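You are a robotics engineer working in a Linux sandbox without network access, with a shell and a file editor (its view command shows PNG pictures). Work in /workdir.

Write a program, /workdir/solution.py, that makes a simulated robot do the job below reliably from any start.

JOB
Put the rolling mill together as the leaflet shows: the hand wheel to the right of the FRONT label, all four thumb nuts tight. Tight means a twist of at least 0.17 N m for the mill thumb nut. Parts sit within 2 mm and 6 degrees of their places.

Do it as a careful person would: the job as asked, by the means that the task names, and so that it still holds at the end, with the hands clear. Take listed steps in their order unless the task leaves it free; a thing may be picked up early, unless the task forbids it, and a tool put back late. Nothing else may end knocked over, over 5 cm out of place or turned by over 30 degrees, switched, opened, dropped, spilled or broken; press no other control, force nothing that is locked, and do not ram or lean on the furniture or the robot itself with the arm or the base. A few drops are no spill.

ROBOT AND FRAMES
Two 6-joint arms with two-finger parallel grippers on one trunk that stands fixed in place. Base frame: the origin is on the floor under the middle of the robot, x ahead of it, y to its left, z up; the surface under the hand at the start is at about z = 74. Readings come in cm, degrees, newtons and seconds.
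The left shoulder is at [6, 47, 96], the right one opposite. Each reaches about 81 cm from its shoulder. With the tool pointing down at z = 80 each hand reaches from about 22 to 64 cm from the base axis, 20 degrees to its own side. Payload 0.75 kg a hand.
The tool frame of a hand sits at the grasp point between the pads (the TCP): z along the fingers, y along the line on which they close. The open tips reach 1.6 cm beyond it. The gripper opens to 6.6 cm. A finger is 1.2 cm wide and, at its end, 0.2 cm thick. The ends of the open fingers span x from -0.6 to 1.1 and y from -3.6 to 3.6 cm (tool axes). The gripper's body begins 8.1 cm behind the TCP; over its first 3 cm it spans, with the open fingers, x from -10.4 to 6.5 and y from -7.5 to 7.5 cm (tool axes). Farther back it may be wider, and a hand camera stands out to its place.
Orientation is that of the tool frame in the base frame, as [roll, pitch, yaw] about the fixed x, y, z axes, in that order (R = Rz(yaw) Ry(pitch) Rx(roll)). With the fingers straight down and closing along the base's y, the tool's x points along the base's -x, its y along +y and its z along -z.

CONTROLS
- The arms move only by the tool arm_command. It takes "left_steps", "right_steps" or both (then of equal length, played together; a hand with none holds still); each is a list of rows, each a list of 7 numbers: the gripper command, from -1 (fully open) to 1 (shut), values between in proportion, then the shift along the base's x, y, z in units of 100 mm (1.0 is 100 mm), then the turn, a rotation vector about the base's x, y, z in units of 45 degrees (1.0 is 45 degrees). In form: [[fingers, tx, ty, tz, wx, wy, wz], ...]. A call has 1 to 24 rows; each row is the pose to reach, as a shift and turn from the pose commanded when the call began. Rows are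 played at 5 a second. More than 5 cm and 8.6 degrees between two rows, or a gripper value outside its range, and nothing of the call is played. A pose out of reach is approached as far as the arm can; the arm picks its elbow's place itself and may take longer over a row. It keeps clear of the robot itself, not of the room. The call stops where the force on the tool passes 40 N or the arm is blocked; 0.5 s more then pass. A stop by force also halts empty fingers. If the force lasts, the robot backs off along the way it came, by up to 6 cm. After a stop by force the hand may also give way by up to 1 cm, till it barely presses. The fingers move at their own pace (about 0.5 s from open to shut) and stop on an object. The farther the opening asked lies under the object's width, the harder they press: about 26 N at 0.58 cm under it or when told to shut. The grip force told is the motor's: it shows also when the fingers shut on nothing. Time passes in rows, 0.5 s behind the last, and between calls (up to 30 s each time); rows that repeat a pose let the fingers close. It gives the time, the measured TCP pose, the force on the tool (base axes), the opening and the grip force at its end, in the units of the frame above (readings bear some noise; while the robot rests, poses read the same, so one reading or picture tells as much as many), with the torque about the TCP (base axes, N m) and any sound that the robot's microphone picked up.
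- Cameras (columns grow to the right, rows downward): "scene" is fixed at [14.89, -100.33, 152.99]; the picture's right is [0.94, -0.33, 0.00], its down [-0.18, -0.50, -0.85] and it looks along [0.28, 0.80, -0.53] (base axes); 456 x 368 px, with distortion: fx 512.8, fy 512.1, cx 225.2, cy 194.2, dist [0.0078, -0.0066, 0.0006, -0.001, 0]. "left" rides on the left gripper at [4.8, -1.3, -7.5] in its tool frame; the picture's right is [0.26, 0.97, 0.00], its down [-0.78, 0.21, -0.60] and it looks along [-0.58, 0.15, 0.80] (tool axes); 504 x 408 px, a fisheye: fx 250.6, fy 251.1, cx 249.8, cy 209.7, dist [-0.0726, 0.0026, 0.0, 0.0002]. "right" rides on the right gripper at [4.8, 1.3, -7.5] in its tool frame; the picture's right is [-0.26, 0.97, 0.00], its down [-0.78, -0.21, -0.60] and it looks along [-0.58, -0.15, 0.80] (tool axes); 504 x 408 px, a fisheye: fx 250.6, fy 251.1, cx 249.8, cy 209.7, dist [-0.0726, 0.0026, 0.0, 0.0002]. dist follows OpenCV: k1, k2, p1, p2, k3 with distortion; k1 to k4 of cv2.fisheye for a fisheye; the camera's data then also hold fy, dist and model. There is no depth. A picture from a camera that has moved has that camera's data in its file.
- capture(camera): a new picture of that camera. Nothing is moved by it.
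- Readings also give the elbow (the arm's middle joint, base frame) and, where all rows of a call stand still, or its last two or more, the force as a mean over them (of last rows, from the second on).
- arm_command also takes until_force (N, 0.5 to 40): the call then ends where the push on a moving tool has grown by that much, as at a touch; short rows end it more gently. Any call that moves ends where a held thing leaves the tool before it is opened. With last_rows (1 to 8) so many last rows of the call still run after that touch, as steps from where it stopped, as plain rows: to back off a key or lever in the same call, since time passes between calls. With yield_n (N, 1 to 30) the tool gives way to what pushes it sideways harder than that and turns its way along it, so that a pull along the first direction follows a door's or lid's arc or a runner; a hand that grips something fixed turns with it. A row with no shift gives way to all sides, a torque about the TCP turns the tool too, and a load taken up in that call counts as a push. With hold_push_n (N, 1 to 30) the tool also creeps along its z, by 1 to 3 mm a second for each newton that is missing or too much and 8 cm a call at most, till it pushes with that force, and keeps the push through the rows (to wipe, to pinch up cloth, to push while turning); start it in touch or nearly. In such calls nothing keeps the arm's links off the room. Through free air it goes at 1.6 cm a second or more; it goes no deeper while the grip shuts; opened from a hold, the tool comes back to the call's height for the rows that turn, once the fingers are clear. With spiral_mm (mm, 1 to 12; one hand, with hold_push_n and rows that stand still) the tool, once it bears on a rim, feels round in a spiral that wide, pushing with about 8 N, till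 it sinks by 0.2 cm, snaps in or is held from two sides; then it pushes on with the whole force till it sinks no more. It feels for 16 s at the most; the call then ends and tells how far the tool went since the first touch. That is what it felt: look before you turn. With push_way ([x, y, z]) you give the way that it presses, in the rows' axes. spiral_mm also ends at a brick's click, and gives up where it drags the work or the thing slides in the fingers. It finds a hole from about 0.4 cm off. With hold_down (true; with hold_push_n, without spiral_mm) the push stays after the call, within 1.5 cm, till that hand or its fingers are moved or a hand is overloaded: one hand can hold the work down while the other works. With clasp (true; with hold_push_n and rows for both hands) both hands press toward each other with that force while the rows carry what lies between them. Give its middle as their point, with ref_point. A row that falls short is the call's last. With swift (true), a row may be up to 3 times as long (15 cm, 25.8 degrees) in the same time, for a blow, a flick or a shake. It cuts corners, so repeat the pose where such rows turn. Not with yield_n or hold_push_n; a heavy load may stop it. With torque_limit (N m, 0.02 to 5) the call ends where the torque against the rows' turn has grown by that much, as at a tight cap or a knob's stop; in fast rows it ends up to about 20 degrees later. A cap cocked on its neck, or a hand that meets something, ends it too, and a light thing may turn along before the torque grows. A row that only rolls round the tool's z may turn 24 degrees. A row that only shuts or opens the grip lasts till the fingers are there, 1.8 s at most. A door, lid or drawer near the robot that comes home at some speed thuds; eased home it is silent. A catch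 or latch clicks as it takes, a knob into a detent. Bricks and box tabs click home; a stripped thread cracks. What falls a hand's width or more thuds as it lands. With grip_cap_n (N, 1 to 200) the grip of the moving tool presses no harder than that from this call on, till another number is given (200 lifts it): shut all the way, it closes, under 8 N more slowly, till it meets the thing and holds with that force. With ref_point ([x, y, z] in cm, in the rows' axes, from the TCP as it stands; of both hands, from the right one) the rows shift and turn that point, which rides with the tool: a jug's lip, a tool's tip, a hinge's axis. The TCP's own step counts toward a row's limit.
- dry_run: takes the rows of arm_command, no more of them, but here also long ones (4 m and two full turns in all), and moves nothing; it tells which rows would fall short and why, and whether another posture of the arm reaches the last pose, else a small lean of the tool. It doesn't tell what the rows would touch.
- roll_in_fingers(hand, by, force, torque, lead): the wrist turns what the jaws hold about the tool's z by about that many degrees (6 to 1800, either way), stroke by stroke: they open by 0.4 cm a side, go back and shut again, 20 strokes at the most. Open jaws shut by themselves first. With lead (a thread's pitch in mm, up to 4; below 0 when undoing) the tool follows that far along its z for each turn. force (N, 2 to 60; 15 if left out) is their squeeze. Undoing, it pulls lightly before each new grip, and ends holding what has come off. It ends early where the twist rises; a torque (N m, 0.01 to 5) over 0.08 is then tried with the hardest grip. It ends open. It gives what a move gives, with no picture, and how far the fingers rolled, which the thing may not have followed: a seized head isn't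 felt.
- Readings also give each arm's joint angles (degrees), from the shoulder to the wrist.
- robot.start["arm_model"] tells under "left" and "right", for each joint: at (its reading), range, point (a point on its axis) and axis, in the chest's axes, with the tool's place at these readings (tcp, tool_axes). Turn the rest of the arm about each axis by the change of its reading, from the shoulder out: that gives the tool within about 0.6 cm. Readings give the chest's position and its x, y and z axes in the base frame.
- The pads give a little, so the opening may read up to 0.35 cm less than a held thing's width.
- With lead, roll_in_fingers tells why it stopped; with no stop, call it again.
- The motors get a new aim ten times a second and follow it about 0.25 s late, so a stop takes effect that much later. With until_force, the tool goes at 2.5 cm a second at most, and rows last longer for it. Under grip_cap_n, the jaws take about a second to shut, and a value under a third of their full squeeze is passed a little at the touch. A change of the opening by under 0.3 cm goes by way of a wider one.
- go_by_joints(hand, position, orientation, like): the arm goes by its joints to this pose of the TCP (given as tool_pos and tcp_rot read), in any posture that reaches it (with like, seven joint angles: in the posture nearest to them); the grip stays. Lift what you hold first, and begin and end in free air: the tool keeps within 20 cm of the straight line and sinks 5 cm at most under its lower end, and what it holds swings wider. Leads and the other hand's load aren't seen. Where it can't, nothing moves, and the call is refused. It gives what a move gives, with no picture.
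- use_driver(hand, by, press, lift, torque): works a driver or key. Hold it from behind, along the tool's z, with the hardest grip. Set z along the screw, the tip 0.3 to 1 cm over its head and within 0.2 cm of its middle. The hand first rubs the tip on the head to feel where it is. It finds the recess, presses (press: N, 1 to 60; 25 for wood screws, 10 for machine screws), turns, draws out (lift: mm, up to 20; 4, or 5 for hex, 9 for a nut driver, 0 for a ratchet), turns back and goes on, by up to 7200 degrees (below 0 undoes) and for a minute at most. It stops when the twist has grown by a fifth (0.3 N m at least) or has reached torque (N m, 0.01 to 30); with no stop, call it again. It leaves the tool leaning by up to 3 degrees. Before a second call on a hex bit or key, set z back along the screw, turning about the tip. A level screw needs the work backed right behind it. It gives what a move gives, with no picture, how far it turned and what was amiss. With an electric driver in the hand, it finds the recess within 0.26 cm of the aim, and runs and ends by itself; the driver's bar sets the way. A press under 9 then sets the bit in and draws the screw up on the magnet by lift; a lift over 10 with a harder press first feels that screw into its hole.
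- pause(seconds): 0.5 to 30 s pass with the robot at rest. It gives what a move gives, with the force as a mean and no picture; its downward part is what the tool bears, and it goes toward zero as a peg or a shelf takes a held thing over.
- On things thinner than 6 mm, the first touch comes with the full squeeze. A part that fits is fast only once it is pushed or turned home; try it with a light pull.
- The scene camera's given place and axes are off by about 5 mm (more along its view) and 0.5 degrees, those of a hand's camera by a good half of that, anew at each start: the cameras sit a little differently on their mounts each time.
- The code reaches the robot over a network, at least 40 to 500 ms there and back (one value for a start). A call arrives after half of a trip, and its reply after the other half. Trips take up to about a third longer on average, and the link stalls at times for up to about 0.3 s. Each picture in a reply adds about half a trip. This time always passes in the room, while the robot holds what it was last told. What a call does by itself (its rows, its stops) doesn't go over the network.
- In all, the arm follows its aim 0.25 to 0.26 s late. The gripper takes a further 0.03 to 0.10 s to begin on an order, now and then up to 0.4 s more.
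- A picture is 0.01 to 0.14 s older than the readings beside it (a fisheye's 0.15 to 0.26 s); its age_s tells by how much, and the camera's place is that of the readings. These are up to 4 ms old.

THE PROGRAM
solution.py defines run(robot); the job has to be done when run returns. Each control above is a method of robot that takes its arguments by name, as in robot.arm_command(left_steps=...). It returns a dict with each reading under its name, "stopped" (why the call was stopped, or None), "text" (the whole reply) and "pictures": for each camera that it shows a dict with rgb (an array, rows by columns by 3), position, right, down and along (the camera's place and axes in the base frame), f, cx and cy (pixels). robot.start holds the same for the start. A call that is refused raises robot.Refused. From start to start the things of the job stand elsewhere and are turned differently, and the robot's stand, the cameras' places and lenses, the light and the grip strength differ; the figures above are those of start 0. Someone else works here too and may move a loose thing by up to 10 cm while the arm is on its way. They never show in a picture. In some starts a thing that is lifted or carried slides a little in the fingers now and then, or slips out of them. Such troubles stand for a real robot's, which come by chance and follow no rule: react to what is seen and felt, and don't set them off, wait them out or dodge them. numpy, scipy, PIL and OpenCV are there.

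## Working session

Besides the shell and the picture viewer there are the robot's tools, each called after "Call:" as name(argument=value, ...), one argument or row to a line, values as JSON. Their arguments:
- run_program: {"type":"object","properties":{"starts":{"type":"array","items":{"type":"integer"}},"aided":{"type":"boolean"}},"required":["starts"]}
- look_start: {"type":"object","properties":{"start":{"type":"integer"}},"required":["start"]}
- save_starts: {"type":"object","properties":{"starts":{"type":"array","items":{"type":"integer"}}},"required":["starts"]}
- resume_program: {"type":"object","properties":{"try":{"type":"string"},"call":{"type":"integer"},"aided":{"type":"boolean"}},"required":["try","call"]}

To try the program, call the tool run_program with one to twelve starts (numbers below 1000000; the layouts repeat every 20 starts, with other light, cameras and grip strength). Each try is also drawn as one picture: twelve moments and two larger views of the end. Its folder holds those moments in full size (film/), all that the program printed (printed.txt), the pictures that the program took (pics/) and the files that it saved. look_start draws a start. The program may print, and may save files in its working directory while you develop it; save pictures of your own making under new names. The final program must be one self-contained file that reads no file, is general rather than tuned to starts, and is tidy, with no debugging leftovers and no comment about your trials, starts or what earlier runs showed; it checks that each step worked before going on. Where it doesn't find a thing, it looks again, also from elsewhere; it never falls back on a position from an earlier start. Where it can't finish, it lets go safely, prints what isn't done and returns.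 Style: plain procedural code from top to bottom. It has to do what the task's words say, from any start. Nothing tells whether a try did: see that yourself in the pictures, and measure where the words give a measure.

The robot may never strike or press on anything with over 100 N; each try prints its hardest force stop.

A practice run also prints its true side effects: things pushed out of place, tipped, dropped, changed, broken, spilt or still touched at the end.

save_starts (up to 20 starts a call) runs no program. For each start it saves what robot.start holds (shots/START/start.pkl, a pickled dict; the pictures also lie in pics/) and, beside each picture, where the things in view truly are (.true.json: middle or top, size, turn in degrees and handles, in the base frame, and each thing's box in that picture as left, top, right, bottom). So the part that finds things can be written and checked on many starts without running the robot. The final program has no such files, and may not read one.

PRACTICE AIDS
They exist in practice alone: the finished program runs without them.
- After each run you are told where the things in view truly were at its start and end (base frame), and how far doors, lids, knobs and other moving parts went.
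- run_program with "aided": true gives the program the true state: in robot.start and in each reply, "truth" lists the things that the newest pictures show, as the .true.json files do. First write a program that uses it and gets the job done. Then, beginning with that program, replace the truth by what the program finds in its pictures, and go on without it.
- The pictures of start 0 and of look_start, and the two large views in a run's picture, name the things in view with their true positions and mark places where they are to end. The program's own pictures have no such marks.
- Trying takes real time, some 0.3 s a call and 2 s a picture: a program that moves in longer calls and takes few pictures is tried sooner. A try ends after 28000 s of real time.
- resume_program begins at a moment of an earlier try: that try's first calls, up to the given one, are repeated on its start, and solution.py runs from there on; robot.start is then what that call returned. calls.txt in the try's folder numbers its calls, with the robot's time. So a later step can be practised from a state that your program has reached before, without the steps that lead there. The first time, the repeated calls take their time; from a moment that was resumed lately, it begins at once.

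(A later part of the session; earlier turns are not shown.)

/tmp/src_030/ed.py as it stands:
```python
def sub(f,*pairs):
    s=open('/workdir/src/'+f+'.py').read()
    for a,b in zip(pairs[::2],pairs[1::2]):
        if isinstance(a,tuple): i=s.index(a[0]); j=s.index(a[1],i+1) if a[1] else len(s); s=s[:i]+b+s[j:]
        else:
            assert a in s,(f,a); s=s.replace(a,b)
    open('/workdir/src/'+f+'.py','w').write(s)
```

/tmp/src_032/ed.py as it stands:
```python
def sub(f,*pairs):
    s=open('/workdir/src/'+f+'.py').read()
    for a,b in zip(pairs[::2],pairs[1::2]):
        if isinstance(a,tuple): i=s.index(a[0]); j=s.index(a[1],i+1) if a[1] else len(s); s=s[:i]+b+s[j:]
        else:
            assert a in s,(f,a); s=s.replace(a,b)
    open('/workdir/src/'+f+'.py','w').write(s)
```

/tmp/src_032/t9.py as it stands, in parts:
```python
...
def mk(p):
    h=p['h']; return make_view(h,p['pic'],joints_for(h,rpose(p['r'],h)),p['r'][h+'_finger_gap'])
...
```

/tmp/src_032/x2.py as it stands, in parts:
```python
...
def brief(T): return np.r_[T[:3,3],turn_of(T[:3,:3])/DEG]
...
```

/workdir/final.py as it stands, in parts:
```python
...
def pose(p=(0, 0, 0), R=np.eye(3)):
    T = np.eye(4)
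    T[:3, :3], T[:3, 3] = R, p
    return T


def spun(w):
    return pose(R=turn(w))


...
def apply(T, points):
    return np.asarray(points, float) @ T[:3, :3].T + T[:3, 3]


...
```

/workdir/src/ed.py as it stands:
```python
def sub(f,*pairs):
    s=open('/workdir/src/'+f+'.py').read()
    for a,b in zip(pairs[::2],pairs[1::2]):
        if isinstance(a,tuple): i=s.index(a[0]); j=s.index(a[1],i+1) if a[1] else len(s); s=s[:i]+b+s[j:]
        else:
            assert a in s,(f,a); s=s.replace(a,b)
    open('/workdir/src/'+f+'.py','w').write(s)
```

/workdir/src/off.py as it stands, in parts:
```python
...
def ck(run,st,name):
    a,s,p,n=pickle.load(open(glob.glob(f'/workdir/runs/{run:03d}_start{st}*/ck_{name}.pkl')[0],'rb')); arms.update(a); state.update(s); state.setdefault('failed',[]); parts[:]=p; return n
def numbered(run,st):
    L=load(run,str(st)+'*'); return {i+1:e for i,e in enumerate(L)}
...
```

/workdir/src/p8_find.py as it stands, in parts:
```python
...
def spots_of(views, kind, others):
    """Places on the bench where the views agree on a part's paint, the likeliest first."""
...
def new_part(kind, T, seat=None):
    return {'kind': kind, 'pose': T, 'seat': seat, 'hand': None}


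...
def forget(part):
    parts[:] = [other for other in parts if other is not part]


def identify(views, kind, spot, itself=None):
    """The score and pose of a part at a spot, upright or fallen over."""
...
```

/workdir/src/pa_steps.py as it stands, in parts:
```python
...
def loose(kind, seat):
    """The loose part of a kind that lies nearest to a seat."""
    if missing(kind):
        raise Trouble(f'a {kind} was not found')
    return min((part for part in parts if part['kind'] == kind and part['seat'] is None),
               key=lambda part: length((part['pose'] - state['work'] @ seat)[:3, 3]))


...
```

View /workdir/v/a.png

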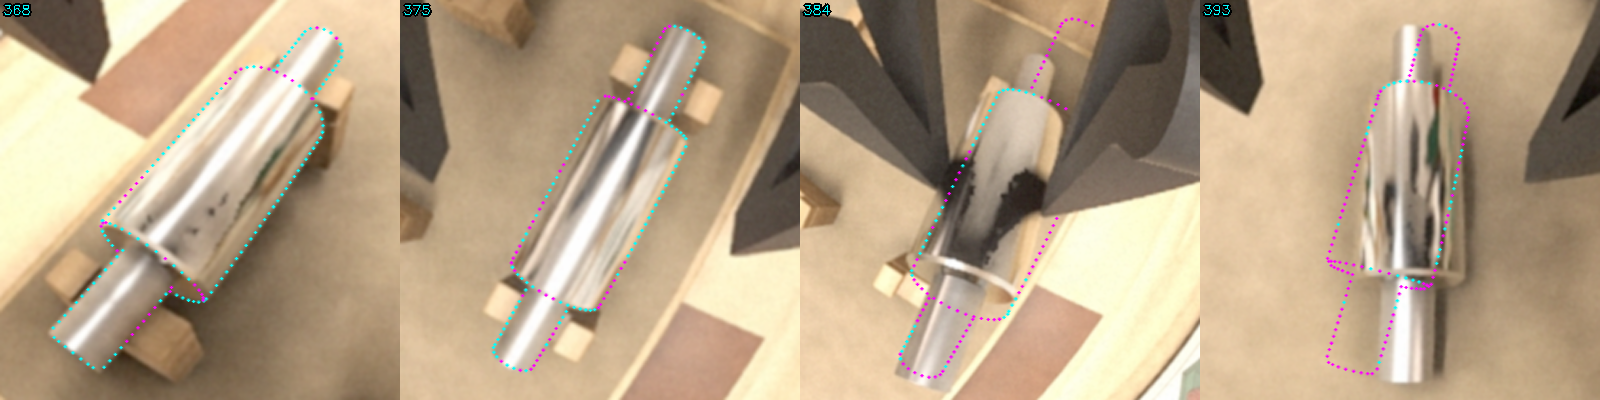

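```bash
cd /workdir/src; cat p8_find.py
```

```text
# ---------------------------------------------------------------- finding the parts

COUNTS = {'wheel': 1, 'yoke': 1, 'handle': 1, 'gear': 2, 'cap': 2, 'bronze': 2, 'nut': 4, 'double': 2, 'roller': 1}
# For each kind: its telltale paint, the height over the table and the spread at which that shows, and where on it.
SIGNS = {'frame': (GREEN, 2.0, 4.0, 0), 'wheel': (RED, 4.0, 1.0, -7), 'roller': (STEEL, 4.0, 2.0, 0),
         'yoke': (GREEN, 2.0, 3.5, 0), 'handle': (RED, 4.0, 1.8, 0), 'gear': (IRON, 1.5, 1.5, 0),
         'cap': (BLUE, 2.0, 1.0, 0), 'bronze': (BRONZE, 1.4, 1.0, 0), 'double': (BRASS, 2.0, 1.0, 0),
         'nut': (BRASS, 1.6, 0.8, 0)}
# The turn about its upright axis, in degrees, after which a part looks the same again.
PERIODS = {'frame': 180, 'wheel': 360, 'roller': 180, 'yoke': 180, 'handle': 180, 'gear': 22.5, 'cap': 180,
           'bronze': 180, 'double': 180, 'nut': 15}
BLOCKS = ('bronze', 'double', 'cap')
ROLLERS = ('wheel', 'roller')
# The turns, in degrees, after which a part that falls over comes to rest.
FALLS = {'bronze': (90 * X, 90 * Y, 180 * X), 'cap': (90 * X, 90 * Y, 180 * X), 'double': (90 * X, 90 * Y),
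         'nut': (48 * X, 90 * X, 180 * X), 'gear': (90 * X, 144 * X, 180 * X), 'handle': (107 * X, 70 * Y)}
BENCH = np.stack(np.meshgrid(np.arange(20, 80, 0.4), np.arange(-50, 66, 0.4), indexing='ij'), -1)


def shown(view, points, others=()):
    """Pixels of points in a view, and how well it shows them: not at all if hidden, the better the nearer."""
    seen = apply(inv(camera_of(view)), points)
    pixels = project(view['lens'], seen)
    column, row = np.clip(pixels.round().astype(int), 0, np.array(view['clear'].shape[::-1]) - 1).T
    worth = view['clear'][row, column] * (length(seen) < 48) * np.minimum(22 / length(seen), 1.5) ** 3
    worth[worth > 0] *= ~hidden(seen[worth > 0], view['fingers'] + screens_in(view, others))
    return pixels, worth


def uncovered(view, things):
    """A mask of the pixels that show none of some things."""
    mask = np.ones(view['clear'].shape, np.uint8)
    for thing in things:
        pixels = project(view['lens'], apply(inv(camera_of(view)) @ thing['pose'], 1.15 * SHAPES[thing['kind']]['corners']))
        cv2.fillConvexPoly(mask, cv2.convexHull(pixels.round().astype(np.int32)), 0)
    return mask


def spots_of(views, kind, others):
    """Places on the bench where the views agree on a part's paint, the likeliest first."""
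    paint, height, spread, _ = SIGNS[kind]
    points = np.insert(BENCH, 2, TABLE + height, 2)
    votes, total = 0, 0.15
    for view in views:
        if 'worth' not in view:
            coarse = np.insert(BENCH[1::3, 1::3], 2, TABLE + 2, 2)
            worth = shown(view, coarse.reshape(-1, 3), others[:1])[1].reshape(coarse.shape[:2])
            view['worth'] = cv2.resize(worth, BENCH.shape[1::-1])
        pixels = project(view['lens'], apply(inv(camera_of(view)), points))
        worth = view['worth'] * read_pixels(uncovered(view, others[1:]), pixels)
        votes, total = votes + worth * read_pixels(paint_map(view, paint, False), pixels), total + worth
    votes = votes / total / 255
    for other in others:
        corners = (apply(other['pose'], 1.1 * SHAPES[other['kind']]['corners'])[:, :2] - BENCH[0, 0]) / 0.4
        cv2.fillConvexPoly(votes, cv2.convexHull(corners[:, ::-1].round().astype(np.int32)), 0)
    votes = cv2.GaussianBlur(votes, (0, 0), spread / 0.4)
    reach = np.minimum(*(length(BENCH - SHOULDER[hand][:2]) for hand in SIDE))
    peaks = (votes == cv2.dilate(votes, np.ones((11, 11)))) & (votes > 0.04) & (reach < 77)
    return points[peaks][np.argsort(-votes[peaks])]


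def on_bench(spot):
    """Whether a spot is on the bench, which ends a little in front of the board."""
    return inside_board(spot) > -22 and apply(inv(state['home']), spot)[0] > BOARD_SPAN[0, 0] - 6.5


def resting(kind):
    """How a part rests on level ground: the hand wheel props up its end of the roller."""
    return turn(-7.9 * DEG * X * (kind == 'wheel'))


def stances(kind, fallen=False):
    """The ways in which a part may lie, as rotations."""
    step = 7.5 if kind == 'gear' else 15
    leans = [np.eye(3)] + [resting(kind)] * (kind == 'wheel')
    leans += [turn((20 if kind in BLOCKS else 14) * DEG * w) for w in (X, -X, Y, -Y) if kind in FALLS]
    if not fallen:
        return [turn(Z * yaw * DEG) @ R for R in leans for yaw in np.arange(0, PERIODS[kind], step)]
    return [turn(Z * yaw * DEG) @ turn(fall * DEG) for fall in FALLS[kind]
            for yaw in (np.arange(0, PERIODS[kind], step) if kind == 'double' or fall[0] == 180 else range(0, 360, 15))]


def refine_over(views, kind, T, slack, others):
    """Fits a part to several views in turn. Returns how well they bear it out, and its pose.

    Near views may disagree by many pixels, so the part is sought anew in each of them."""
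    scores = []
    for view in views + views:
        camera, screens = camera_of(view), screens_in(view, others)
        seen = inv(camera) @ T
        near = length(seen[:3, 3]) < 25 and kind in FALLS
        starts = [seen, match(view, SHAPES[kind], seen, 0.6, screens)[1]] if near else [seen]
        reaches = (5, 3, 2) if near or len(scores) < len(views) else (2,)
        result = max((fit(view, SHAPES[kind], seen, slack, screens, reaches, start) for start in starts), key=lambda r: r['score'])
        T, slack = camera @ result['pose'], result['slack'] + slack_of(0.2 if near else 0.1, 0.5)
        scores.append(result['score'])
    return np.mean(scores[len(views):]), T


def recognise(views, kind, spot, rotations, others):
    """The best pose of a part at a spot, out of the given rotations, and its score."""
    around = spot + 1.5 * SIGNS[kind][2] * np.array([X, -X, Y, -Y, 0 * Z])
    worth = [np.prod(shown(view, around, others)[1] + 0.02) for view in views]
    views = [views[k] for k in np.argsort(worth)[::-1][:3] if worth[k] >= 1e-4 * max(worth)]
    camera, screens, tries = camera_of(views[0]), screens_in(views[0], others), []
    radius = 3.5 if kind in ('roller', 'handle') else 0.5 + 0.6 * SIGNS[kind][2]
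    cradled = length(apply(state['home'], CRADLES + SIGNS[kind][3] * Y) - spot).min() < 3 if kind in ROLLERS else False
    for R in rotations:
        height = SIGNS[kind][1] if cradled else 0.6 - (SHAPES[kind]['corners'] @ R[2]).min()
        guess = pose((*spot[:2], TABLE + height), R) @ pose(-SIGNS[kind][3] * Y)
        score, seen = match(views[0], SHAPES[kind], inv(camera) @ guess, radius, screens)
        ray = camera[:3, :3] @ seen[:3, 3]
        tries.append((score, pose(camera[:3, 3] + ray * (guess[2, 3] - camera[2, 3]) / ray[2], R)))
    tries = sorted(tries, key=lambda t: -t[0])[:2 + len(tries) // 20]
    return max((refine_over(views, kind, T, slack_of(0.6, 10), others) for _, T in tries), key=lambda t: t[0])


def grounded(kind, T):
    """The pose of a part that seems to be just over or under the ground, moved onto it. If it has nothing to lean on, level."""
    points, up = apply(T, SHAPES[kind]['cloud']), T[:3, :3] @ np.round(0.53 * T[2, :3] * (Z if kind == 'handle' else 1))
    if kind in ROLLERS:
        return T
    if up.any() and min(abs(inside_board(points)).min(), cKDTree(obstacles()).query(points)[0].min()) > 1.0:
        T = pose(T[:3, 3], turn_onto(up, Z) @ T[:3, :3])
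        points = apply(T, SHAPES[kind]['cloud'])
    gap = (points[:, 2] - np.where(inside_board(points) > 0.3, BOARD, TABLE)).min()
    return raised(T, -gap) if abs(gap) < 0.6 else T


def overlap(a, b):
    """Whether two parts would take up the same room."""
    return length((a['pose'] - b['pose'])[:3, 3]) < 1.8 * (a['kind'] == b['kind']) or any(
        nearest(apply(inv(p['pose']) @ q['pose'], SHAPES[q['kind']]['cloud']), SHAPES[p['kind']]['faces']) < -0.3
        for p, q in ((a, b), (b, a)))


def new_part(kind, T, seat=None):
    return {'kind': kind, 'pose': T, 'seat': seat, 'hand': None}


def is_small(part):
    """Whether a part is loose and easily moved out of the way."""
    return part['seat'] is None and part['kind'] not in ('board', 'yoke', *ROLLERS)


def forget(part):
    parts[:] = [other for other in parts if other is not part]


def identify(views, kind, spot, itself=None):
    """The score and pose of a part at a spot, upright or fallen over."""
    others = neighbours(spot, itself)
    score, T = recognise(views, kind, spot, stances(kind), others)
    if kind in BLOCKS and score < 0.55 or kind in FALLS and kind in state['last seen']:
        fallen_score, fallen = recognise(views, kind, spot, stances(kind, True), others)
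        if fallen_score > score + 0.04 or apply(T, SHAPES[kind]['corners'])[:, 2].min() < TABLE - 1.5:
            return fallen_score - 0.04, fallen
    return score, T


def look_at(point, radius, views=()):
    """Takes a view of all within a radius of a point, from another side than the given views."""
    points, others, choices = obstacles(), neighbours(point), []
    around = point + radius * np.array([X, -X, Y, -Y, 0 * Z]) + Z
    hand = nearer_hand(point)
    fingers = faces_in(inv(arms[hand]['eye']), map(faces_of, finger_solids(OPEN)))
    inward = unit((SHOULDER[hand] - point) * [1, 1, 0])
    for back, rise, lean, spin in itertools.product((-3, 2, 7, 14), (4, 8, 13), (0, 20, 35), range(-120, 121, 40)):
        T = hanging(hand, point + back * inward + (radius + rise) * Z, lean, spin)
        view = {**arms[hand], 'hand': hand, 'q': joints_at(hand, T), 'fingers': fingers}
        if within_limits(view['q']) and min(headroom(T), clearance(T, OPEN, points)[0]) > 2.0:
            apart = min([length((camera_of(view) - camera_of(other))[:3, 3]) for other in views] + [8])
            worth = shown(view, around, others)[1] * unit(apply(inv(camera_of(view)), around))[:, 2] ** 3
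            choices.append((np.prod(worth + 0.01) ** 0.2 * (1 + apart) ** 2, T))
    if choices:
        park(OTHER[hand])
        arms[hand]['gap'] = OPEN
        travel(hand, max(choices, key=lambda choice: choice[0])[1])
    return look(hand)


def missing(kind):
    return COUNTS[kind] - sum(part['kind'] == kind for part in parts)


def has_room(part, score, views):
    """Whether a part that was just seen keeps clear of the known ones. Small ones in its way are looked at anew."""
    for other in neighbours(part['pose'][:3, 3]):
        if is_small(other) and overlap(part, other):
            other_score, T = recognise(views, other['kind'], other['pose'][:3, 3], [other['pose'][:3, :3]], parts[:1])
            if other_score < 0.45 * score:
                state['last seen'][other['kind']] = other['pose']
                forget(other)
            elif other_score > 0.4:
                other['pose'] = T
    return not any(overlap(part, other) for other in neighbours(part['pose'][:3, 3]))


def find_parts(views, closer):
    """Adds the missing parts that the views show. With closer, the likeliest spots get a closer look."""
    for kind in filter(missing, COUNTS):
        known = [part for part in parts if part['kind'] != 'board']
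        spots = [*apply(state['home'], CRADLES[:1])] * (kind == 'roller')
        spots = (spots + [spot for spot in spots_of(views, kind, known) if on_bench(spot)])[:missing(kind) + 4]
        if closer:
            spots = sorted(spots, key=lambda spot: -identify(views, kind, spot)[0])[:missing(kind) + 2]
        for spot in spots:
            if not missing(kind):
                break
            near = views
            if closer:
                near = [look_at(spot, 3)]
                near.append(look_at(spot, 3, near))
            score, T = identify(near, kind, spot)
            note('find', kind, closer, round(score, 2), brief(T))  # dev
            part = new_part(kind, grounded(kind, T))
            if score > (0.29 if kind == 'handle' else 0.33) - 0.01 * state['tries'] and has_room(part, score, near):
                parts.append(part)


def spot_frame(views):
    """The pose of the frame, but for a half turn."""
    tries = [recognise([view], 'frame', spot, stances('frame'), ()) for spot in spots_of(views, 'frame', [])[:2]
             for view in sorted(views, key=lambda v: -np.count_nonzero(shown(v, SHAPES['frame']['cloud'] + spot)[1]))[:3]]
    score, T = max(tries, key=lambda t: t[0], default=(0, None))
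    note('spot frame', round(score, 2))  # dev
    if score < 0.25:
        raise Trouble('the frame was not found')
    return pose((*T[:2, 3], BOARD), turn(Z * heading(T[:, 0])))


def facing(T, way):
    """A pose or its half turn, whichever has its x nearer to a direction."""
    return T if T[:3, 0] @ way > 0 else T @ spun(np.pi * Z)


def find_frame(views):
    """Finds the frame, and with its help the errors of the arms."""
    mill, sightings = spot_frame(views), []
    for view in sorted(views, key=lambda v: -shown(v, apply(mill, SHAPES['frame']['cloud']))[1].sum()):
        found = locate(view, 'frame', mill, slack_of(1.5, 4), 2.4)
        if found['score'] > 0.35 and found['count'] > 40:
            seen = inv(tool_at(view['hand'], view['q'])) @ found['pose']
            sightings.append((view['hand'], view['q'], seen, found['slack']))
            mill = calibrate_arms(sightings, mill)
    note('frame', len(sightings), round(state['residual'], 2), brief(mill))  # dev
    if any(sum(sighting[0] == hand for sighting in sightings) < 3 for hand in SIDE):
        raise Trouble('the frame was not seen well enough')
    return mill


def colours_at(views, points, others):
    """The colours that the views show at points."""
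    pairs = [shown(view, points, others) for view in views]
    return np.vstack([read_pixels(view['rgb'], pixels[None])[0][worth > 0] for view, (pixels, worth) in zip(views, pairs)])


def label_side(mill):
    """The frame's pose with the FRONT label, which is lighter than the paint beside it, at its front."""
    mill = facing(mill, X)
    hand = nearer_hand(mill[:3, 3])
    park(OTHER[hand])
    travel(hand, mill @ pose((-15, 0, 16), turn(160 * DEG * Y)))
    view = look(hand)
    label, beside = (colours_at([view], apply(mill, [(-6.3, s * y, 0.6) for y in np.linspace(*ys, 10) for s in (1, -1)]), ())
                     for ys in ((0.2, 2.6), (3.7, 6.5)))
    note('label', len(label), len(beside), label[:, 0].mean() / beside[:, 0].mean())  # dev
    bare = min(len(label), len(beside)) > 5 and label[:, 0].mean() < 1.15 * beside[:, 0].mean()
    return mill @ spun(np.pi * Z) if bare else mill


# Tool position, lean and spin of the left hand for the views of the bench. The right hand mirrors them.
ROUND = (((36, 43, 96), -5, 0), ((51, 42, 96), 0, 50), ((59, 27, 97), 15, 70), ((46, 27, 95), -8, 20),
         ((49, 13, 96), 12, -30), ((52, 9, 95), 25, 120), ((40, 8, 95), 0, 0), ((32, 14, 95), -10, -40),
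         ((33, 28, 95), -12, 30))


def look_round(extra_spin=0):
    views = []
    for hand, side in SIDE.items():
        park(OTHER[hand])
        arms[hand]['gap'] = OPEN
        for position, lean, spin in ROUND:
            travel(hand, hanging(hand, np.array(position) * [1, -side, 1], lean, -side * (spin + extra_spin)))
            views.append(look(hand))
    return views


def survey():
    """Calibrates cameras and arms, and finds the frame and the loose parts."""
    parts.clear()
    for hand in SIDE:
        park(hand)
        shots = []
        for gap in (1.3, 3.3, OPEN):
            set_gap(hand, gap)
            shots.append((state['robot'].capture(camera=hand)['pictures'][hand], gap_of(hand)))
        arms[hand].update(eye=calibrate_eye(hand, shots), error=np.zeros(9))
    views = look_round(-15 * state['troubles'] % 45)
    state['home'] = label_side(find_frame(views))
    parts.extend([new_part('frame', state['home'], pose()), new_part('board', state['home'])])
    move_mill(state['home'])
    bare = apply(state['home'], [(x, y, 0) for x in np.arange(-17, 12, 1.5) for y in (-14, -12, -10, 10, 12)])
    for hand in SIDE:
        colours = colours_at([view for view in views if view['hand'] == hand], bare, parts[:1])
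        unclipped = colours[:, 0] <= max(240, np.percentile(colours[:, 0], 15))
        arms[hand]['tint'] = np.median(tint_of(colours[unclipped]), 0)
    for view in views:
        view['paints'].clear()
        del view['worth']
    find_parts(views, False)
    find_parts(views, True)
    search_bench()


def find_below(views, kind, tops):
    """Adds a part if the views show it about at one of some poses or straight below that."""
    others = neighbours(tops[0][:3, 3])
    camera, screens = camera_of(views[0]), screens_in(views[0], others)
    tries = [match(views[0], SHAPES[kind], inv(camera) @ raised(T, -drop), 1.0, screens)
             for T in with_teeth_turned(kind, tops) for drop in np.arange(0, T[2, 3] - TABLE, 0.5)]
    score, T = max((refine_over(views, kind, camera @ seen, slack_of(0.3, 6), others)
                    for _, seen in sorted(tries, key=lambda t: -t[0])[:5]), key=lambda t: t[0])
    note('below', kind, round(score, 2), brief(T))  # dev
    if score > 0.36 and not any(overlap(new_part(kind, T), other) for other in others
                                if other['kind'] not in ('frame', 'yoke', 'gear') or other['kind'] == kind):
        parts.append(new_part(kind, T))


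def search_near(kind):
    """Looks for a lost part around the place where it was last."""
    T = state['last seen'][kind]
    seat = min((state['work'] @ seats[0] for name, seats, _ in STEPS if name == kind and not seated_at(kind, seats[0])),
               key=lambda seat: length((seat - T)[:3, 3]))
    places = [(raised(seat, 3), BOARD + 11)] * int(length((T - state['work'])[:2, 3]) < 12) + [(T, BOARD)]
    for top, height in places:
        if missing(kind):
            point, radius = np.r_[top[:2, 3], height], 2 + SIGNS[kind][2] + state['troubles'] % 3
            views = [look_at(point, radius)]
            views.append(look_at(point, radius + 4, views))
            if top is T:
                find_parts(views, True)
            if missing(kind):
                find_below(views, kind, [T] + [top] * (top is not T))


def search_bench():
    """Looks over the whole bench again if a part is missing."""
    if parts and any(map(missing, COUNTS)):
        find_parts(look_round(10 * (state['troubles'] % 4) - 20), True)
```

```bash
cd /workdir/src; cat p7_sight.py; grep -n "def match" -A40 p3_fit.py
```

```text
# ---------------------------------------------------------------- seeing where things are

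def look(hand):
    view = make_view(hand, state['robot'].capture(camera=hand)['pictures'][hand], joints(hand), gap_of(hand))
    arms[hand]['lens'] = view['lens']
    view['n'] = BASE[0] + len(LOG)  # dev
    return view


def camera_of(view):
    return tool_at(view['hand'], view['q']) @ arms[view['hand']]['eye']


def screens_in(view, things):
    back = inv(camera_of(view))
    return [f for thing in things for f in faces_in(back @ thing['pose'], SHAPES[thing['kind']]['faces'])]


def neighbours(point, without=None):
    """The things that may stand in the way of a view of a point."""
    return [part for part in parts if part is not without and part['kind'] != 'board'
            and length(part['pose'][:2, 3] - point[:2]) < (9 if part['seat'] is None else 25)]


def with_teeth_turned(kind, guesses):
    """Guessed poses, and for a gear also those a third of a tooth to either side."""
    return [T @ spun(Z * angle * DEG) for T in guesses for angle in ((0, -7.5, 7.5) if kind == 'gear' else (0,))]


def locate(view, kind, guess, slack, radius=0.0, others=()):
    """Fits a part that lies within radius of a guessed pose, perhaps behind other things."""
    camera, form, screens = camera_of(view), SHAPES[kind], screens_in(view, others)
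    seen = inv(camera) @ guess
    starts = with_teeth_turned(kind, [seen, match(view, form, seen, radius, screens)[1]] if radius else [seen])
    reaches = (12, 7, 4, 3, 2) if radius > 1 and length(form['corners']).max() > 5 else (6, 4, 3, 2)
    result = max((fit(view, form, seen, slack, screens, reaches, start) for start in starts), key=lambda r: r['score'])
    DRAW.append(({'rgb': view['rgb'], 'lens': view['lens'], 'n': view.get('n')}, result))  # dev
    return {**result, 'pose': camera @ result['pose']}


def calibrate_arms(sightings, mill):
    """Finds the arms' errors and the pose of the frame, which stands level on the board, from views of it."""
    spread = np.tile(np.r_[np.array([0.7, 0.5, 0.5, 3, 2, 2]) * DEG, 0.5, 0.5, 0.5], 2)
    for _ in range(4):
        rows = [np.eye(18, 21) / spread[:, None]]
        wanted = [-np.r_[arms['left']['error'], arms['right']['error']] / spread]
        for hand, q, seen, slack in sightings:
            miss, rates = miss_of(hand, q, mill @ inv(seen), seen[:3, 3])
            J = np.zeros((6, 21))
            J[:, np.arange(9) + 9 * (hand == 'right')], J[:, 18:] = np.c_[rates, np.eye(6, 3)], -np.eye(6)[:, [0, 1, 5]]
            W = np.linalg.inv(np.linalg.cholesky(slack + slack_of(0.06, 0.12))) @ np.kron(np.eye(2), mill[:3, :3].T)
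            W = W / (1 + np.sum((W @ miss) ** 2) / 12) ** 0.25
            rows.append(W @ J)
            wanted.append(W @ miss)
        step = np.linalg.lstsq(np.vstack(rows), np.concatenate(wanted), rcond=None)[0]
        arms['left']['error'], arms['right']['error'] = arms['left']['error'] + step[:9], arms['right']['error'] + step[9:18]
        mill = pose(mill[:3, 3] + [*step[18:20], 0], turn(Z * step[20]) @ mill[:3, :3])
    state['residual'] = np.std(np.concatenate(wanted))  # dev
    return mill
132:def match(view, form, T, radius, screens=()):
133-    """Slides a shape's outline over the picture by up to radius. Returns the best match and the pose there."""
134-    edges = visible_edges(view, form, T, view['fingers'] + list(screens))
135-    if len(edges['points']) < 8:
136-        return 0.0, T
137-    reach = int(min(view['lens']['f'] * radius / length(T[:3, 3]), 50)) + 1
138-
139-    def patch(image, middle):
140-        return cv2.getRectSubPix(image, (2 * reach + 1,) * 2, middle, patchType=cv2.CV_32F) / 255
141-
142-    total, stride = 0, len(edges['points']) // 150 + 1
143-    for pixel, normal, paint, rim, weight in zip(*(edges[k][::stride] for k in ('pixels', 'normals', 'paint', 'rim', 'weight'))):
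144-        strength = patch(edge_maps(view)[round(heading(normal) * 8 / np.pi) % 8], pixel)
145-        if paint < STEEL:
146-            inside, outside = (patch(paint_map(view, paint), pixel + s * normal) for s in (-1.5, 2))
147-            strength *= 0.15 + 0.85 * (inside * (1 - 0.8 * outside) if rim else np.maximum(inside, outside))
148-        total += float(weight * stride) * strength
149-    _, best, _, where = cv2.minMaxLoc(total)
150-    sight = rays(view['lens'], project(view['lens'], T[:3, 3]) + where - reach)
151-    return best / (edges['weight'].sum() + 3), pose(sight * length(T[:3, 3]), T[:3, :3])
152-
153-
154-def slack_of(shift, angle):
155-    return np.diag(np.r_[np.broadcast_to(shift, 3), np.broadcast_to(angle, 3) * DEG] ** 2)
156-
157-
```

```bash
cd /workdir/src; export OMP_NUM_THREADS=1 OPENBLAS_NUM_THREADS=1; python3 - <<'E'
from ed import sub
sub('p8_find','''def new_part(kind, T, seat=None):
''','''def new_part(kind, T, seat=None):
    """A roller looks the same however it is rolled, so its x axis is taken to be level."""
    if kind in ROLLERS:
        T = T @ spun(np.arctan2(T[2, 0], T[2, 2]) * Y)
''','''        spots = [*apply(state['home'], CRADLES[:1])] * (kind == 'roller')
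''','''        spots = [state['last seen'].get(kind, state['home'] @ pose(CRADLES[0]))[:3, 3]] * (kind == 'roller')
''')
E
cat t9.py | head -40; grep -n "capture" ../runs/046_start262/calls.txt | awk -F: '$1>390 && $1<425' | cut -c1-80
```

```text
from dev import *
exec(open('x2.py').read())
STARTS=(100,101,103,104,107,109,110,111,134,117,118,122)
CAL=pickle.load(open('cal14.pkl','rb'))
def mk(p):
    h=p['h']; return make_view(h,p['pic'],joints_for(h,rpose(p['r'],h)),p['r'][h+'_finger_gap'])
if __name__=='__main__':
  out={}; col=[]
  for s in STARTS:
    P=pics(14,s)
    for h in SIDE: arms[h]={'error':np.zeros(9),'eye':CAL[s]['arms'][h]['eye']}
    V=[mk(p) for p in P if p['tag']=='survey']; M=pose(true_F(s)); S=[]
    for v in [V[i] for i in (4,13,2,11,3,12,5,14,6,15,7,16,8,17,1,10)]:
        r=locate(v,'frame',M,slack_of(1.5,4),2.4)
        if r['score']>.35 and r['count']>40:
            S.append((v['hand'],v['q'],inv(tool_at(v['hand'],v['q']))@r['pose'],r['slack'])); M=calibrate_arms(S,M)
    fr=[dict(kind='frame',pose=M)]; found=[]; dz=[]
    for p in P:
        if p['tag'][0]!='close': continue
        t=min(layout(s),key=lambda t:length(true_pose(t)[:3,3]-p['tag'][2])); k=t['kind']; G=M@pose(-true_F(s))@true_pose(t); tl=t['tilt']*(k not in('wheel','roller'))
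        if tl>60: continue
        r=locate(mk(p),k,G,slack_of(.7,(tl+1,tl+1,4)),1.5,fr); found.append((k,r['pose'],r['score'],tl,(r['pose']-G)[:3,3]))
    print(s,len(S),round(state['residual'],2),(arms['left']['error'][:6]/DEG).round(1),M[:2,3])
    out[s]=dict(arms={h:dict(a) for h,a in arms.items()},mill=M,found=found)
  pickle.dump(out,open('cal14.pkl','wb'))
  for k in SHAPES:
    F=[f for s in out for f in out[s]['found'] if f[0]==k and f[3]<3]
    if F: D=np.array([f[4] for f in F]); print(k,len(F),np.percentile([f[2] for f in F],[0,10,50]),np.median(D,0),D.std(0),np.array([f[2] for s in out for f in out[s]['found'] if f[0]==k and f[3]>=3]))
393:393 743.7 s capture
398:398 756.2 s capture
400:400 760.0 s capture
403:403 770.4 s capture
406:406 780.3 s capture
408:408 785.7 s capture
410:410 791.2 s capture
413:413 801.4 s capture
416:416 810.4 s capture
419:419 819.2 s capture
422:422 828.0 s capture
```

```bash
cd /workdir/src; export OMP_NUM_THREADS=1 OPENBLAS_NUM_THREADS=1; cat > t53.py <<'E'
from off import *
ck(46,262,6); state['tries']=0
p=loose('roller',STEPS[5][1][0]); forget(p)
L=numbered(46,262); print(L[403].keys())
def V(n):
    e=L[n]; return mk({'h':'left','pic':e['pic'],'r':e['r']} if 'pic' in e else e)
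for ns in ((403,406),(393,),(398,400)):
    vs=[V(n) for n in ns]
    for spot in ((61.56,13.58,76.3),(63,12,80),(58,16,85)):
        s,T=identify(vs,'roller',np.array(spot)); print(ns,spot,round(s,2),brief(new_part('roller',T)['pose']))
    print(spots_of(vs,'roller',[q for q in parts if q['kind']!='board'])[:8])
E
python3 t53.py
```

```text
dict_keys(['kind', 'h', 'pic', 'r', 'truth', 'tag'])
(403, 406) (61.56, 13.58, 76.3) 0.26 [ 60.97  13.99  76.4    0.18   1.4  165.68]
(403, 406) (63, 12, 80) 0.33 [ 60.2   14.25  76.14  -0.03  -0.19 163.75]
(403, 406) (58, 16, 85) 0.31 [ 60.36  14.22  76.45  -0.06  -0.48 166.2 ]
[[30.8 10.8 78. ]
 [70.4 14.8 78. ]
 [70.4  9.6 78. ]
 [58.  -2.  78. ]
 [65.6 31.6 78. ]
 [59.2 31.6 78. ]
 [36.4 -6.4 78. ]
 [79.6 42.4 78. ]]
(393,) (61.56, 13.58, 76.3) 0.55 [ 60.59  14.15  76.32   0.31   2.1  163.31]
(393,) (63, 12, 80) 0.4 [ 60.72  14.61  76.34  -0.23  -1.66 163.92]
(393,) (58, 16, 85) 0.28 [ 59.42  14.02  75.93   1.21   9.84 165.65]
[[ 66.4   7.6  78. ]
 [ 64.4  -0.8  78. ]
 [ 59.2  15.6  78. ]
 [ 40.  -20.4  78. ]
 [ 54.4  22.8  78. ]]
(398, 400) (61.56, 13.58, 76.3) 0.42 [ 60.93  14.11  75.92  -0.11  -0.96 167.05]
(398, 400) (63, 12, 80) 0.45 [ 60.93  14.12  75.94  -0.06  -0.58 167.33]
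(398, 400) (58, 16, 85) 0.53 [ 60.22  14.11  75.71  -0.39  -2.76 163.98]
[[32.4  6.  78. ]
 [20.   5.6 78. ]
 [58.4 16.4 78. ]
 [69.6 10.  78. ]
 [67.2 20.  78. ]
 [58.  32.4 78. ]
 [58.  24.4 78. ]
 [39.2 -2.4 78. ]]
```

```bash
cd /workdir/src; export OMP_NUM_THREADS=1 OPENBLAS_NUM_THREADS=1; python3 - <<'E'
from ed import sub
sub('p8_find',"step = 7.5 if kind == 'gear' else 15","step = 7.5 if kind in ('gear', 'roller') else 15")
E
python3 t53.py | grep "^("; cd ..; ./lg 46 241 860 905 | cut -c1-140; echo; ./lg 46 234 795 835 | cut -c1-140 | grep -v "held\|mill"; echo;  ./lg 46 217 780 1000 | cut -c1-140 | grep -v "held\|mill\|room\|WIDE"
```

```text
(403, 406) (61.56, 13.58, 76.3) 0.26 [ 60.97  13.99  76.4    0.18   1.4  165.68]
(403, 406) (63, 12, 80) 0.33 [ 60.2   14.25  76.14  -0.03  -0.19 163.75]
(403, 406) (58, 16, 85) 0.31 [ 60.36  14.22  76.45  -0.06  -0.48 166.2 ]
(393,) (61.56, 13.58, 76.3) 0.55 [ 60.59  14.15  76.32   0.31   2.1  163.31]
(393,) (63, 12, 80) 0.4 [ 60.72  14.61  76.34  -0.23  -1.66 163.92]
(393,) (58, 16, 85) 0.28 [ 59.42  14.02  75.93   1.21   9.84 165.65]
(398, 400) (61.56, 13.58, 76.3) 0.52 [ 60.08  14.2   75.73  -0.4   -2.88 164.04]
(398, 400) (63, 12, 80) 0.52 [ 60.08  14.2   75.74  -0.4   -2.84 164.08]
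(398, 400) (58, 16, 85) 0.53 [ 60.22  14.11  75.71  -0.39  -2.76 163.98]
860 lower 2.05 [-.05 -.02 1.76] [10.4, -10.9, -1.9] 1.91
865 line [.07 -.06 1.93]
866 lower 1.25 [.16 -.18 1.63] [13.0, -14.5, -1.0] 1.91
867 feel [.03 .22 1.64] [4.3, -4.7, -2.1] 1.89
868 lower 1.05 [-.03 -.02 1.22] [.4, -.7, 3.3] 1.89
869 lower .15 [.05 -.06 .37] [1.1, -.6, 1.8] 1.87
870 lower -.30 [.06 -.06 -.04] [1.9, -2.1, 5.4] 1.87
871 held .44 [.02 -0. -.01 .35 -1.05 -7.09] 1.87
871 mill .45 358 [.04 -.04 .01 -.16 -.11 -.07]
871 home [.04 -.04 -.06]
875 mill .44 605 [-.07 .07 -.01 .36 .26 .04]
875 SEATED gear .62 154 [.04 -.03 -.04] [.62 .13] None
875 TROUBLE the gear does not sit right
880 spot mill 0 .45 [41.32 9.9 74.93 -.07 .34 2.87]
886 below gear .57 [41.64 5.8 87.45 -.11 .98 21.52]
886 plan gear [41.64 5.8 87.45 -.11 .98 21.52] cost .4 left seat lean 1 0 2.0 2
888 pick .58 [41.64 5.84 87.42 .26 .63 21.46] [.02 .04 -.02 .3 -.4 -.05]
894 held .42 [-0. .03 -.01 .07 -.79 -.09] 1.91
896 held .44 [-.01 -0. -0. -.1 .71 -.04] 1.91
896 mill .54 393 [-.03 .15 .04 -.09 .11 .29]
896 line [-.03 -.27 3.45] [.76 .06 -.02]
896 room .67
898 held .42 [0. 0. 0. .09 -.07 .07] 1.91
898 mill .52 377 [.02 .02 -0. .13 -.06 -.01]
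898 line [-.12 .09 2.14] [.29 .34 -.42]
898 room .67
899 lower 2.05 [-.08 .06 2.17] [9.5, -9.5, -1.4] 1.91
904 line [-.01 .03 2.05]
905 lower 1.25 [-.02 .01 1.24] [-8.7, 9.4, -2.7] 1.91

797 line [.08 -.06 2.18]
798 lower 1.25 [.05 .04 1.59] [.0, -2.2, 1.3] 1.91
799 feel [-.04 -.12 .93] [2.6, 4.8, 1.3] 1.87
800 lower .15 [-.01 -.04 .44] [1.2, 1.0, 4.5] 1.87
801 lower -.30 [.02 -.03 .13] [1.0, .8, 5.3] 1.87
802 feel [.04 .05 .01] [-5.9, -8.5, 1.7] 1.87
803 home [.04 .05 .01]
807 SEATED gear .48 177 [.06 .02 -.02] [.48 .09] None
807 TROUBLE the gear does not sit right
810 WIDE .83 [.38 -1.69 -.15 -.44 -.3 .42] [6.58 -19.19 123.59 1.8 74.76 2.98] [6.2, 1.0, 1.5]
819 below gear .53 [40.35 5.65 87.24 .11 .37 21.62]
819 plan gear [40.35 5.65 87.24 .11 .37 21.62] cost .4 left seat lean 0 0 2.0 2
821 pick .55 [40.35 5.69 87.36 .07 .31 21.64] [.02 .04 .12 -.05 -.05 .02]
829 line [.06 .06 2.95] [.2 -.52 .87]
829 room .65
830 lower 2.05 [.03 -.07 2.5] [-.1, -1.1, 1.7] 1.87
835 line [0. -.1 2.01]

780 lower 2.05 [-.07 -.03 2.22] [-.8, 2.7, 1.4] 1.91
785 line [-0. .03 2.18]
786 lower 1.25 [.23 -.28 2.04] [2.7, -2.8, 8.1] 1.87
787 feel [-.13 -.11 1.27] [4.6, -6.4, 1.8] 1.85
788 lower .15 [-.03 -.15 .33] [5.3, -8.0, 8.7] 1.87
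789 lower -.30 [0. -.17 .32] [4.1, -7.8, 10.3] 1.85
790 feel [-.01 -.16 .33] [1.8, -5.2, 9.4] 1.85
791 home [.02 -.07 .15]
795 SEATED gear .56 161 [.04 -.03 .03] [.56 .12] None
795 TROUBLE the gear does not sit right
805 below gear .48 [38.98 3.82 87.49 .16 -.56 27.85]
805 plan gear [38.98 3.82 87.49 .16 -.56 27.85] cost .4 left seat lean 1 0 2.0 2
807 pick .51 [38.87 4.08 87.3 .47 .58 26.69] [.02 .27 -.19 .56 1.02 -1.17]
814 line [-.28 -.03 2.66] [.91 1.65 -.27]
815 lower 2.05 [-.08 -.07 2.18] [10.5, -13.3, -.6] 1.85
817 line [0. -.02 2.18]
818 lower 1.25 [.06 -.07 1.44] [4.1, -6.1, .3] 1.85
819 lower .15 [.07 -.1 .78] [.8, -1.8, 2.0] 1.85
820 feel [.02 -.1 .5] [1.2, -1.9, -1.3] 1.85
821 lower -.05 [.04 -.11 .49] [6.5, -8.9, 5.6] 1.85
822 feel [.02 -.08 .49] [-2.3, 2.2, 1.0] 1.85
822 RETRY
824 line [-.06 -.01 2.14] [-.59 -.16 -.48]
825 lower 2.05 [.05 -.07 2.47] [-9.8, 12.4, -3.0] 1.85
829 line [-0. .02 1.94]
830 lower 1.25 [.04 -.08 1.47] [-.3, .3, .9] 1.85
831 lower .15 [.05 -.11 .33] [2.4, -3.3, 2.0] 1.85
832 lower -.30 [.05 -.11 .03] [1.0, -.8, 5.0] 1.85
833 home [.03 -.08 .17]
837 SEATED gear .54 159 [.02 -.02 -0.] [.54 .15] None
837 CHECKPOINT 19 cpu 96 clock 1313.5
837 plan gear [43.19 -32.79 75. 0. 0. 18.13] cost 6.3 right seat lean 30 30 2.0 2
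841 pick .53 [43.2 -32.68 75.02 -.21 .02 18.3] [.04 .11 .02 -.2 .05 .17]
852 line [-.14 0. 2.37] [-.67 -.19 .09]
853 lower 2.05 [-.22 .15 1.84] [9.3, 21.2, .0] 1.91
858 line [-.08 -0. 1.69]
859 lower 1.25 [-.09 .01 .94] [3.1, 6.7, 1.8] 1.91
860 lower .15 [-.09 .01 .21] [-2.6, -5.8, .4] 1.91
861 lower -.30 [-.02 .05 .13] [.9, 1.4, 4.9] 1.91
862 feel [-.05 .07 .11] [-.1, -.3, 3.7] 1.87
863 home [-.03 .05 .06]
867 SEATED gear .50 175 [-.04 .02 .02] [.5 .08] None
867 TROUBLE the gear does not sit right
881 below gear .5 [38.55 12.4 87.43 -1.02 .09 -25.02]
881 plan gear [38.55 12.4 87.43 -1.02 .09 -25.02] cost .4 left seat lean 1 0 2.0 2
883 pick .47 [38.64 12.34 87.29 .23 .21 -24.89] [.11 -.02 -.14 1.19 .39 .14]
891 line [-.02 0. 3.62] [-.26 .06 .53]
893 line [.12 .08 2.5] [.34 .11 -.19]
894 lower 2.05 [.08 .03 2.04] [4.7, -4.8, .3] 1.85
897 line [.03 -.03 2.02]
898 lower 1.25 [-.03 .07 1.3] [.0, -1.2, 3.2] 1.85
899 lower .15 [-.04 .06 .17] [.8, -1.0, 3.2] 1.85
900 lower -.30 [-.02 .04 .15] [4.0, -3.2, 12.0] 1.85
901 feel [-.03 .06 .15] [-1.0, -.3, 7.3] 1.85
902 home [-.08 .02 .01]
906 SEATED gear .48 162 [-.01 .01 -0.] [.48 .13] None
906 CHECKPOINT 20 cpu 112 clock 1431.0
906 plan handle [30.78 -25.85 77.22 .39 .33 62.09] cost 3.7 right seat lean 25 25 1.6 2
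909 pick .59 [30.75 -25.72 77.3 .04 -.06 62.64] [.1 .09 .09 -.48 -.14 .55]
918 line [.14 -.03 2.42] [.54 .22 2.66]
919 lower 2.05 [0. -.11 1.69] [13.7, 18.0, -1.8] 1.49
924 line [-.04 -.03 1.83]
925 lower 1.25 [-0. -.12 1.05] [-8.0, -11.4, -1.9] 1.49
926 lower .30 [-.02 -.13 .18] [2.7, 3.5, 5.0] 1.49
927 lower -.30 [.02 -.02 .15] [4.0, 4.6, 9.6] 1.49
928 feel [.01 -.06 .11] [-6.6, -9.5, 3.5] 1.49
929 home [-.01 -0. -.02]
933 SEATED handle .61 119 [-.03 -0. 0.] [.61 .23 .6] None
933 TROUBLE the handle does not sit right
945 below handle .6 [38.64 8.19 88.84 -.1 -.29 -83.69]
949 SEATED gear .54 140 [.03 -.06 .08] [.54 .18] None
953 SEATED gear .49 146 [-.07 .01 .12] [.49 .15] None
953 plan handle [38.64 8.19 88.84 -.1 -.29 -83.69] cost .0 left seat lean 0 0 1.6 2
956 pick .57 [38.69 8.33 88.65 .34 .11 -83.5] [-.14 .06 -.18 .05 .55 .19]
964 line [-.03 -.04 3.42] [-.09 -.08 .07]
966 line [-.04 .01 2.86] [-.38 -.26 -.17]
967 lower 2.05 [.06 -.01 2.07] [-1.2, 1.3, 1.3] 1.51
969 line [-0. -.02 2.07]
970 lower 1.25 [.2 -.18 1.97] [3.2, -4.4, 10.4] 1.51
971 feel [-.05 .12 1.1] [7.1, -8.3, 2.6] 1.51
972 lower .30 [-.02 .02 .58] [-.8, .0, 4.1] 1.51
973 lower -.30 [.02 -.11 .29] [1.0, -1.2, 10.5] 1.51
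974 feel [-.05 -.02 .27] [-2.4, 2.0, 3.4] 1.51
975 home [-.09 0. .12]
979 SEATED handle .56 167 [-.01 .01 .06] [.56 .17 .56] None
979 CHECKPOINT 21 cpu 189 clock 1572.5
979 post -24.8 left 27 [-4.92 4.2 5.03 173.87 0. 46.59] 30 [64. 28. 110. -52. 38. -76.] [63. 45. 93. -89. 48. -51.]
986 shove 0 [10.53 -5.49] .02 8 [-9.3, -4.8, -7.2] 1.78
987 shove 2 [10.51 -5.48] .02 11 [-14.7, 7.8, 2.0] 1.78
988 shove 2 [10.5 -5.47] .03 13 [-19.4, 10.1, 2.8] 1.78
989 shove 3 [10.15 -5.43] .03 16 [-18.6, 11.1, -.9] 1.78
990 shove 9 [9.51 -5.32] .07 18 [-15.7, 8.2, -5.4] 1.78
991 shove 21 [9.01 -5.19] .13 19 [-19.2, 14.3, -2.3] 1.78
992 shove 31 [8.57 -5.05] .19 21 [-19.2, 14.1, -3.9] 1.82
993 shove 41 [7.98 -4.84] .24 22 [-18.7, 15.3, -5.5] 1.82
994 shove 57 [7.44 -4.68] .34 24 [-20.9, 18.1, -5.1] 1.82
995 shove 73 [6.78 -4.52] .50 25 [-19.8, 17.5, -5.4] 1.82
996 shove 103 [6.03 -4.32] .75 26 [-20.1, 20.3, -5.9] 1.84
997 shove 108 [5.74 -4.03] .79 27 [-20.1, 20.0, -4.1] 1.8
```

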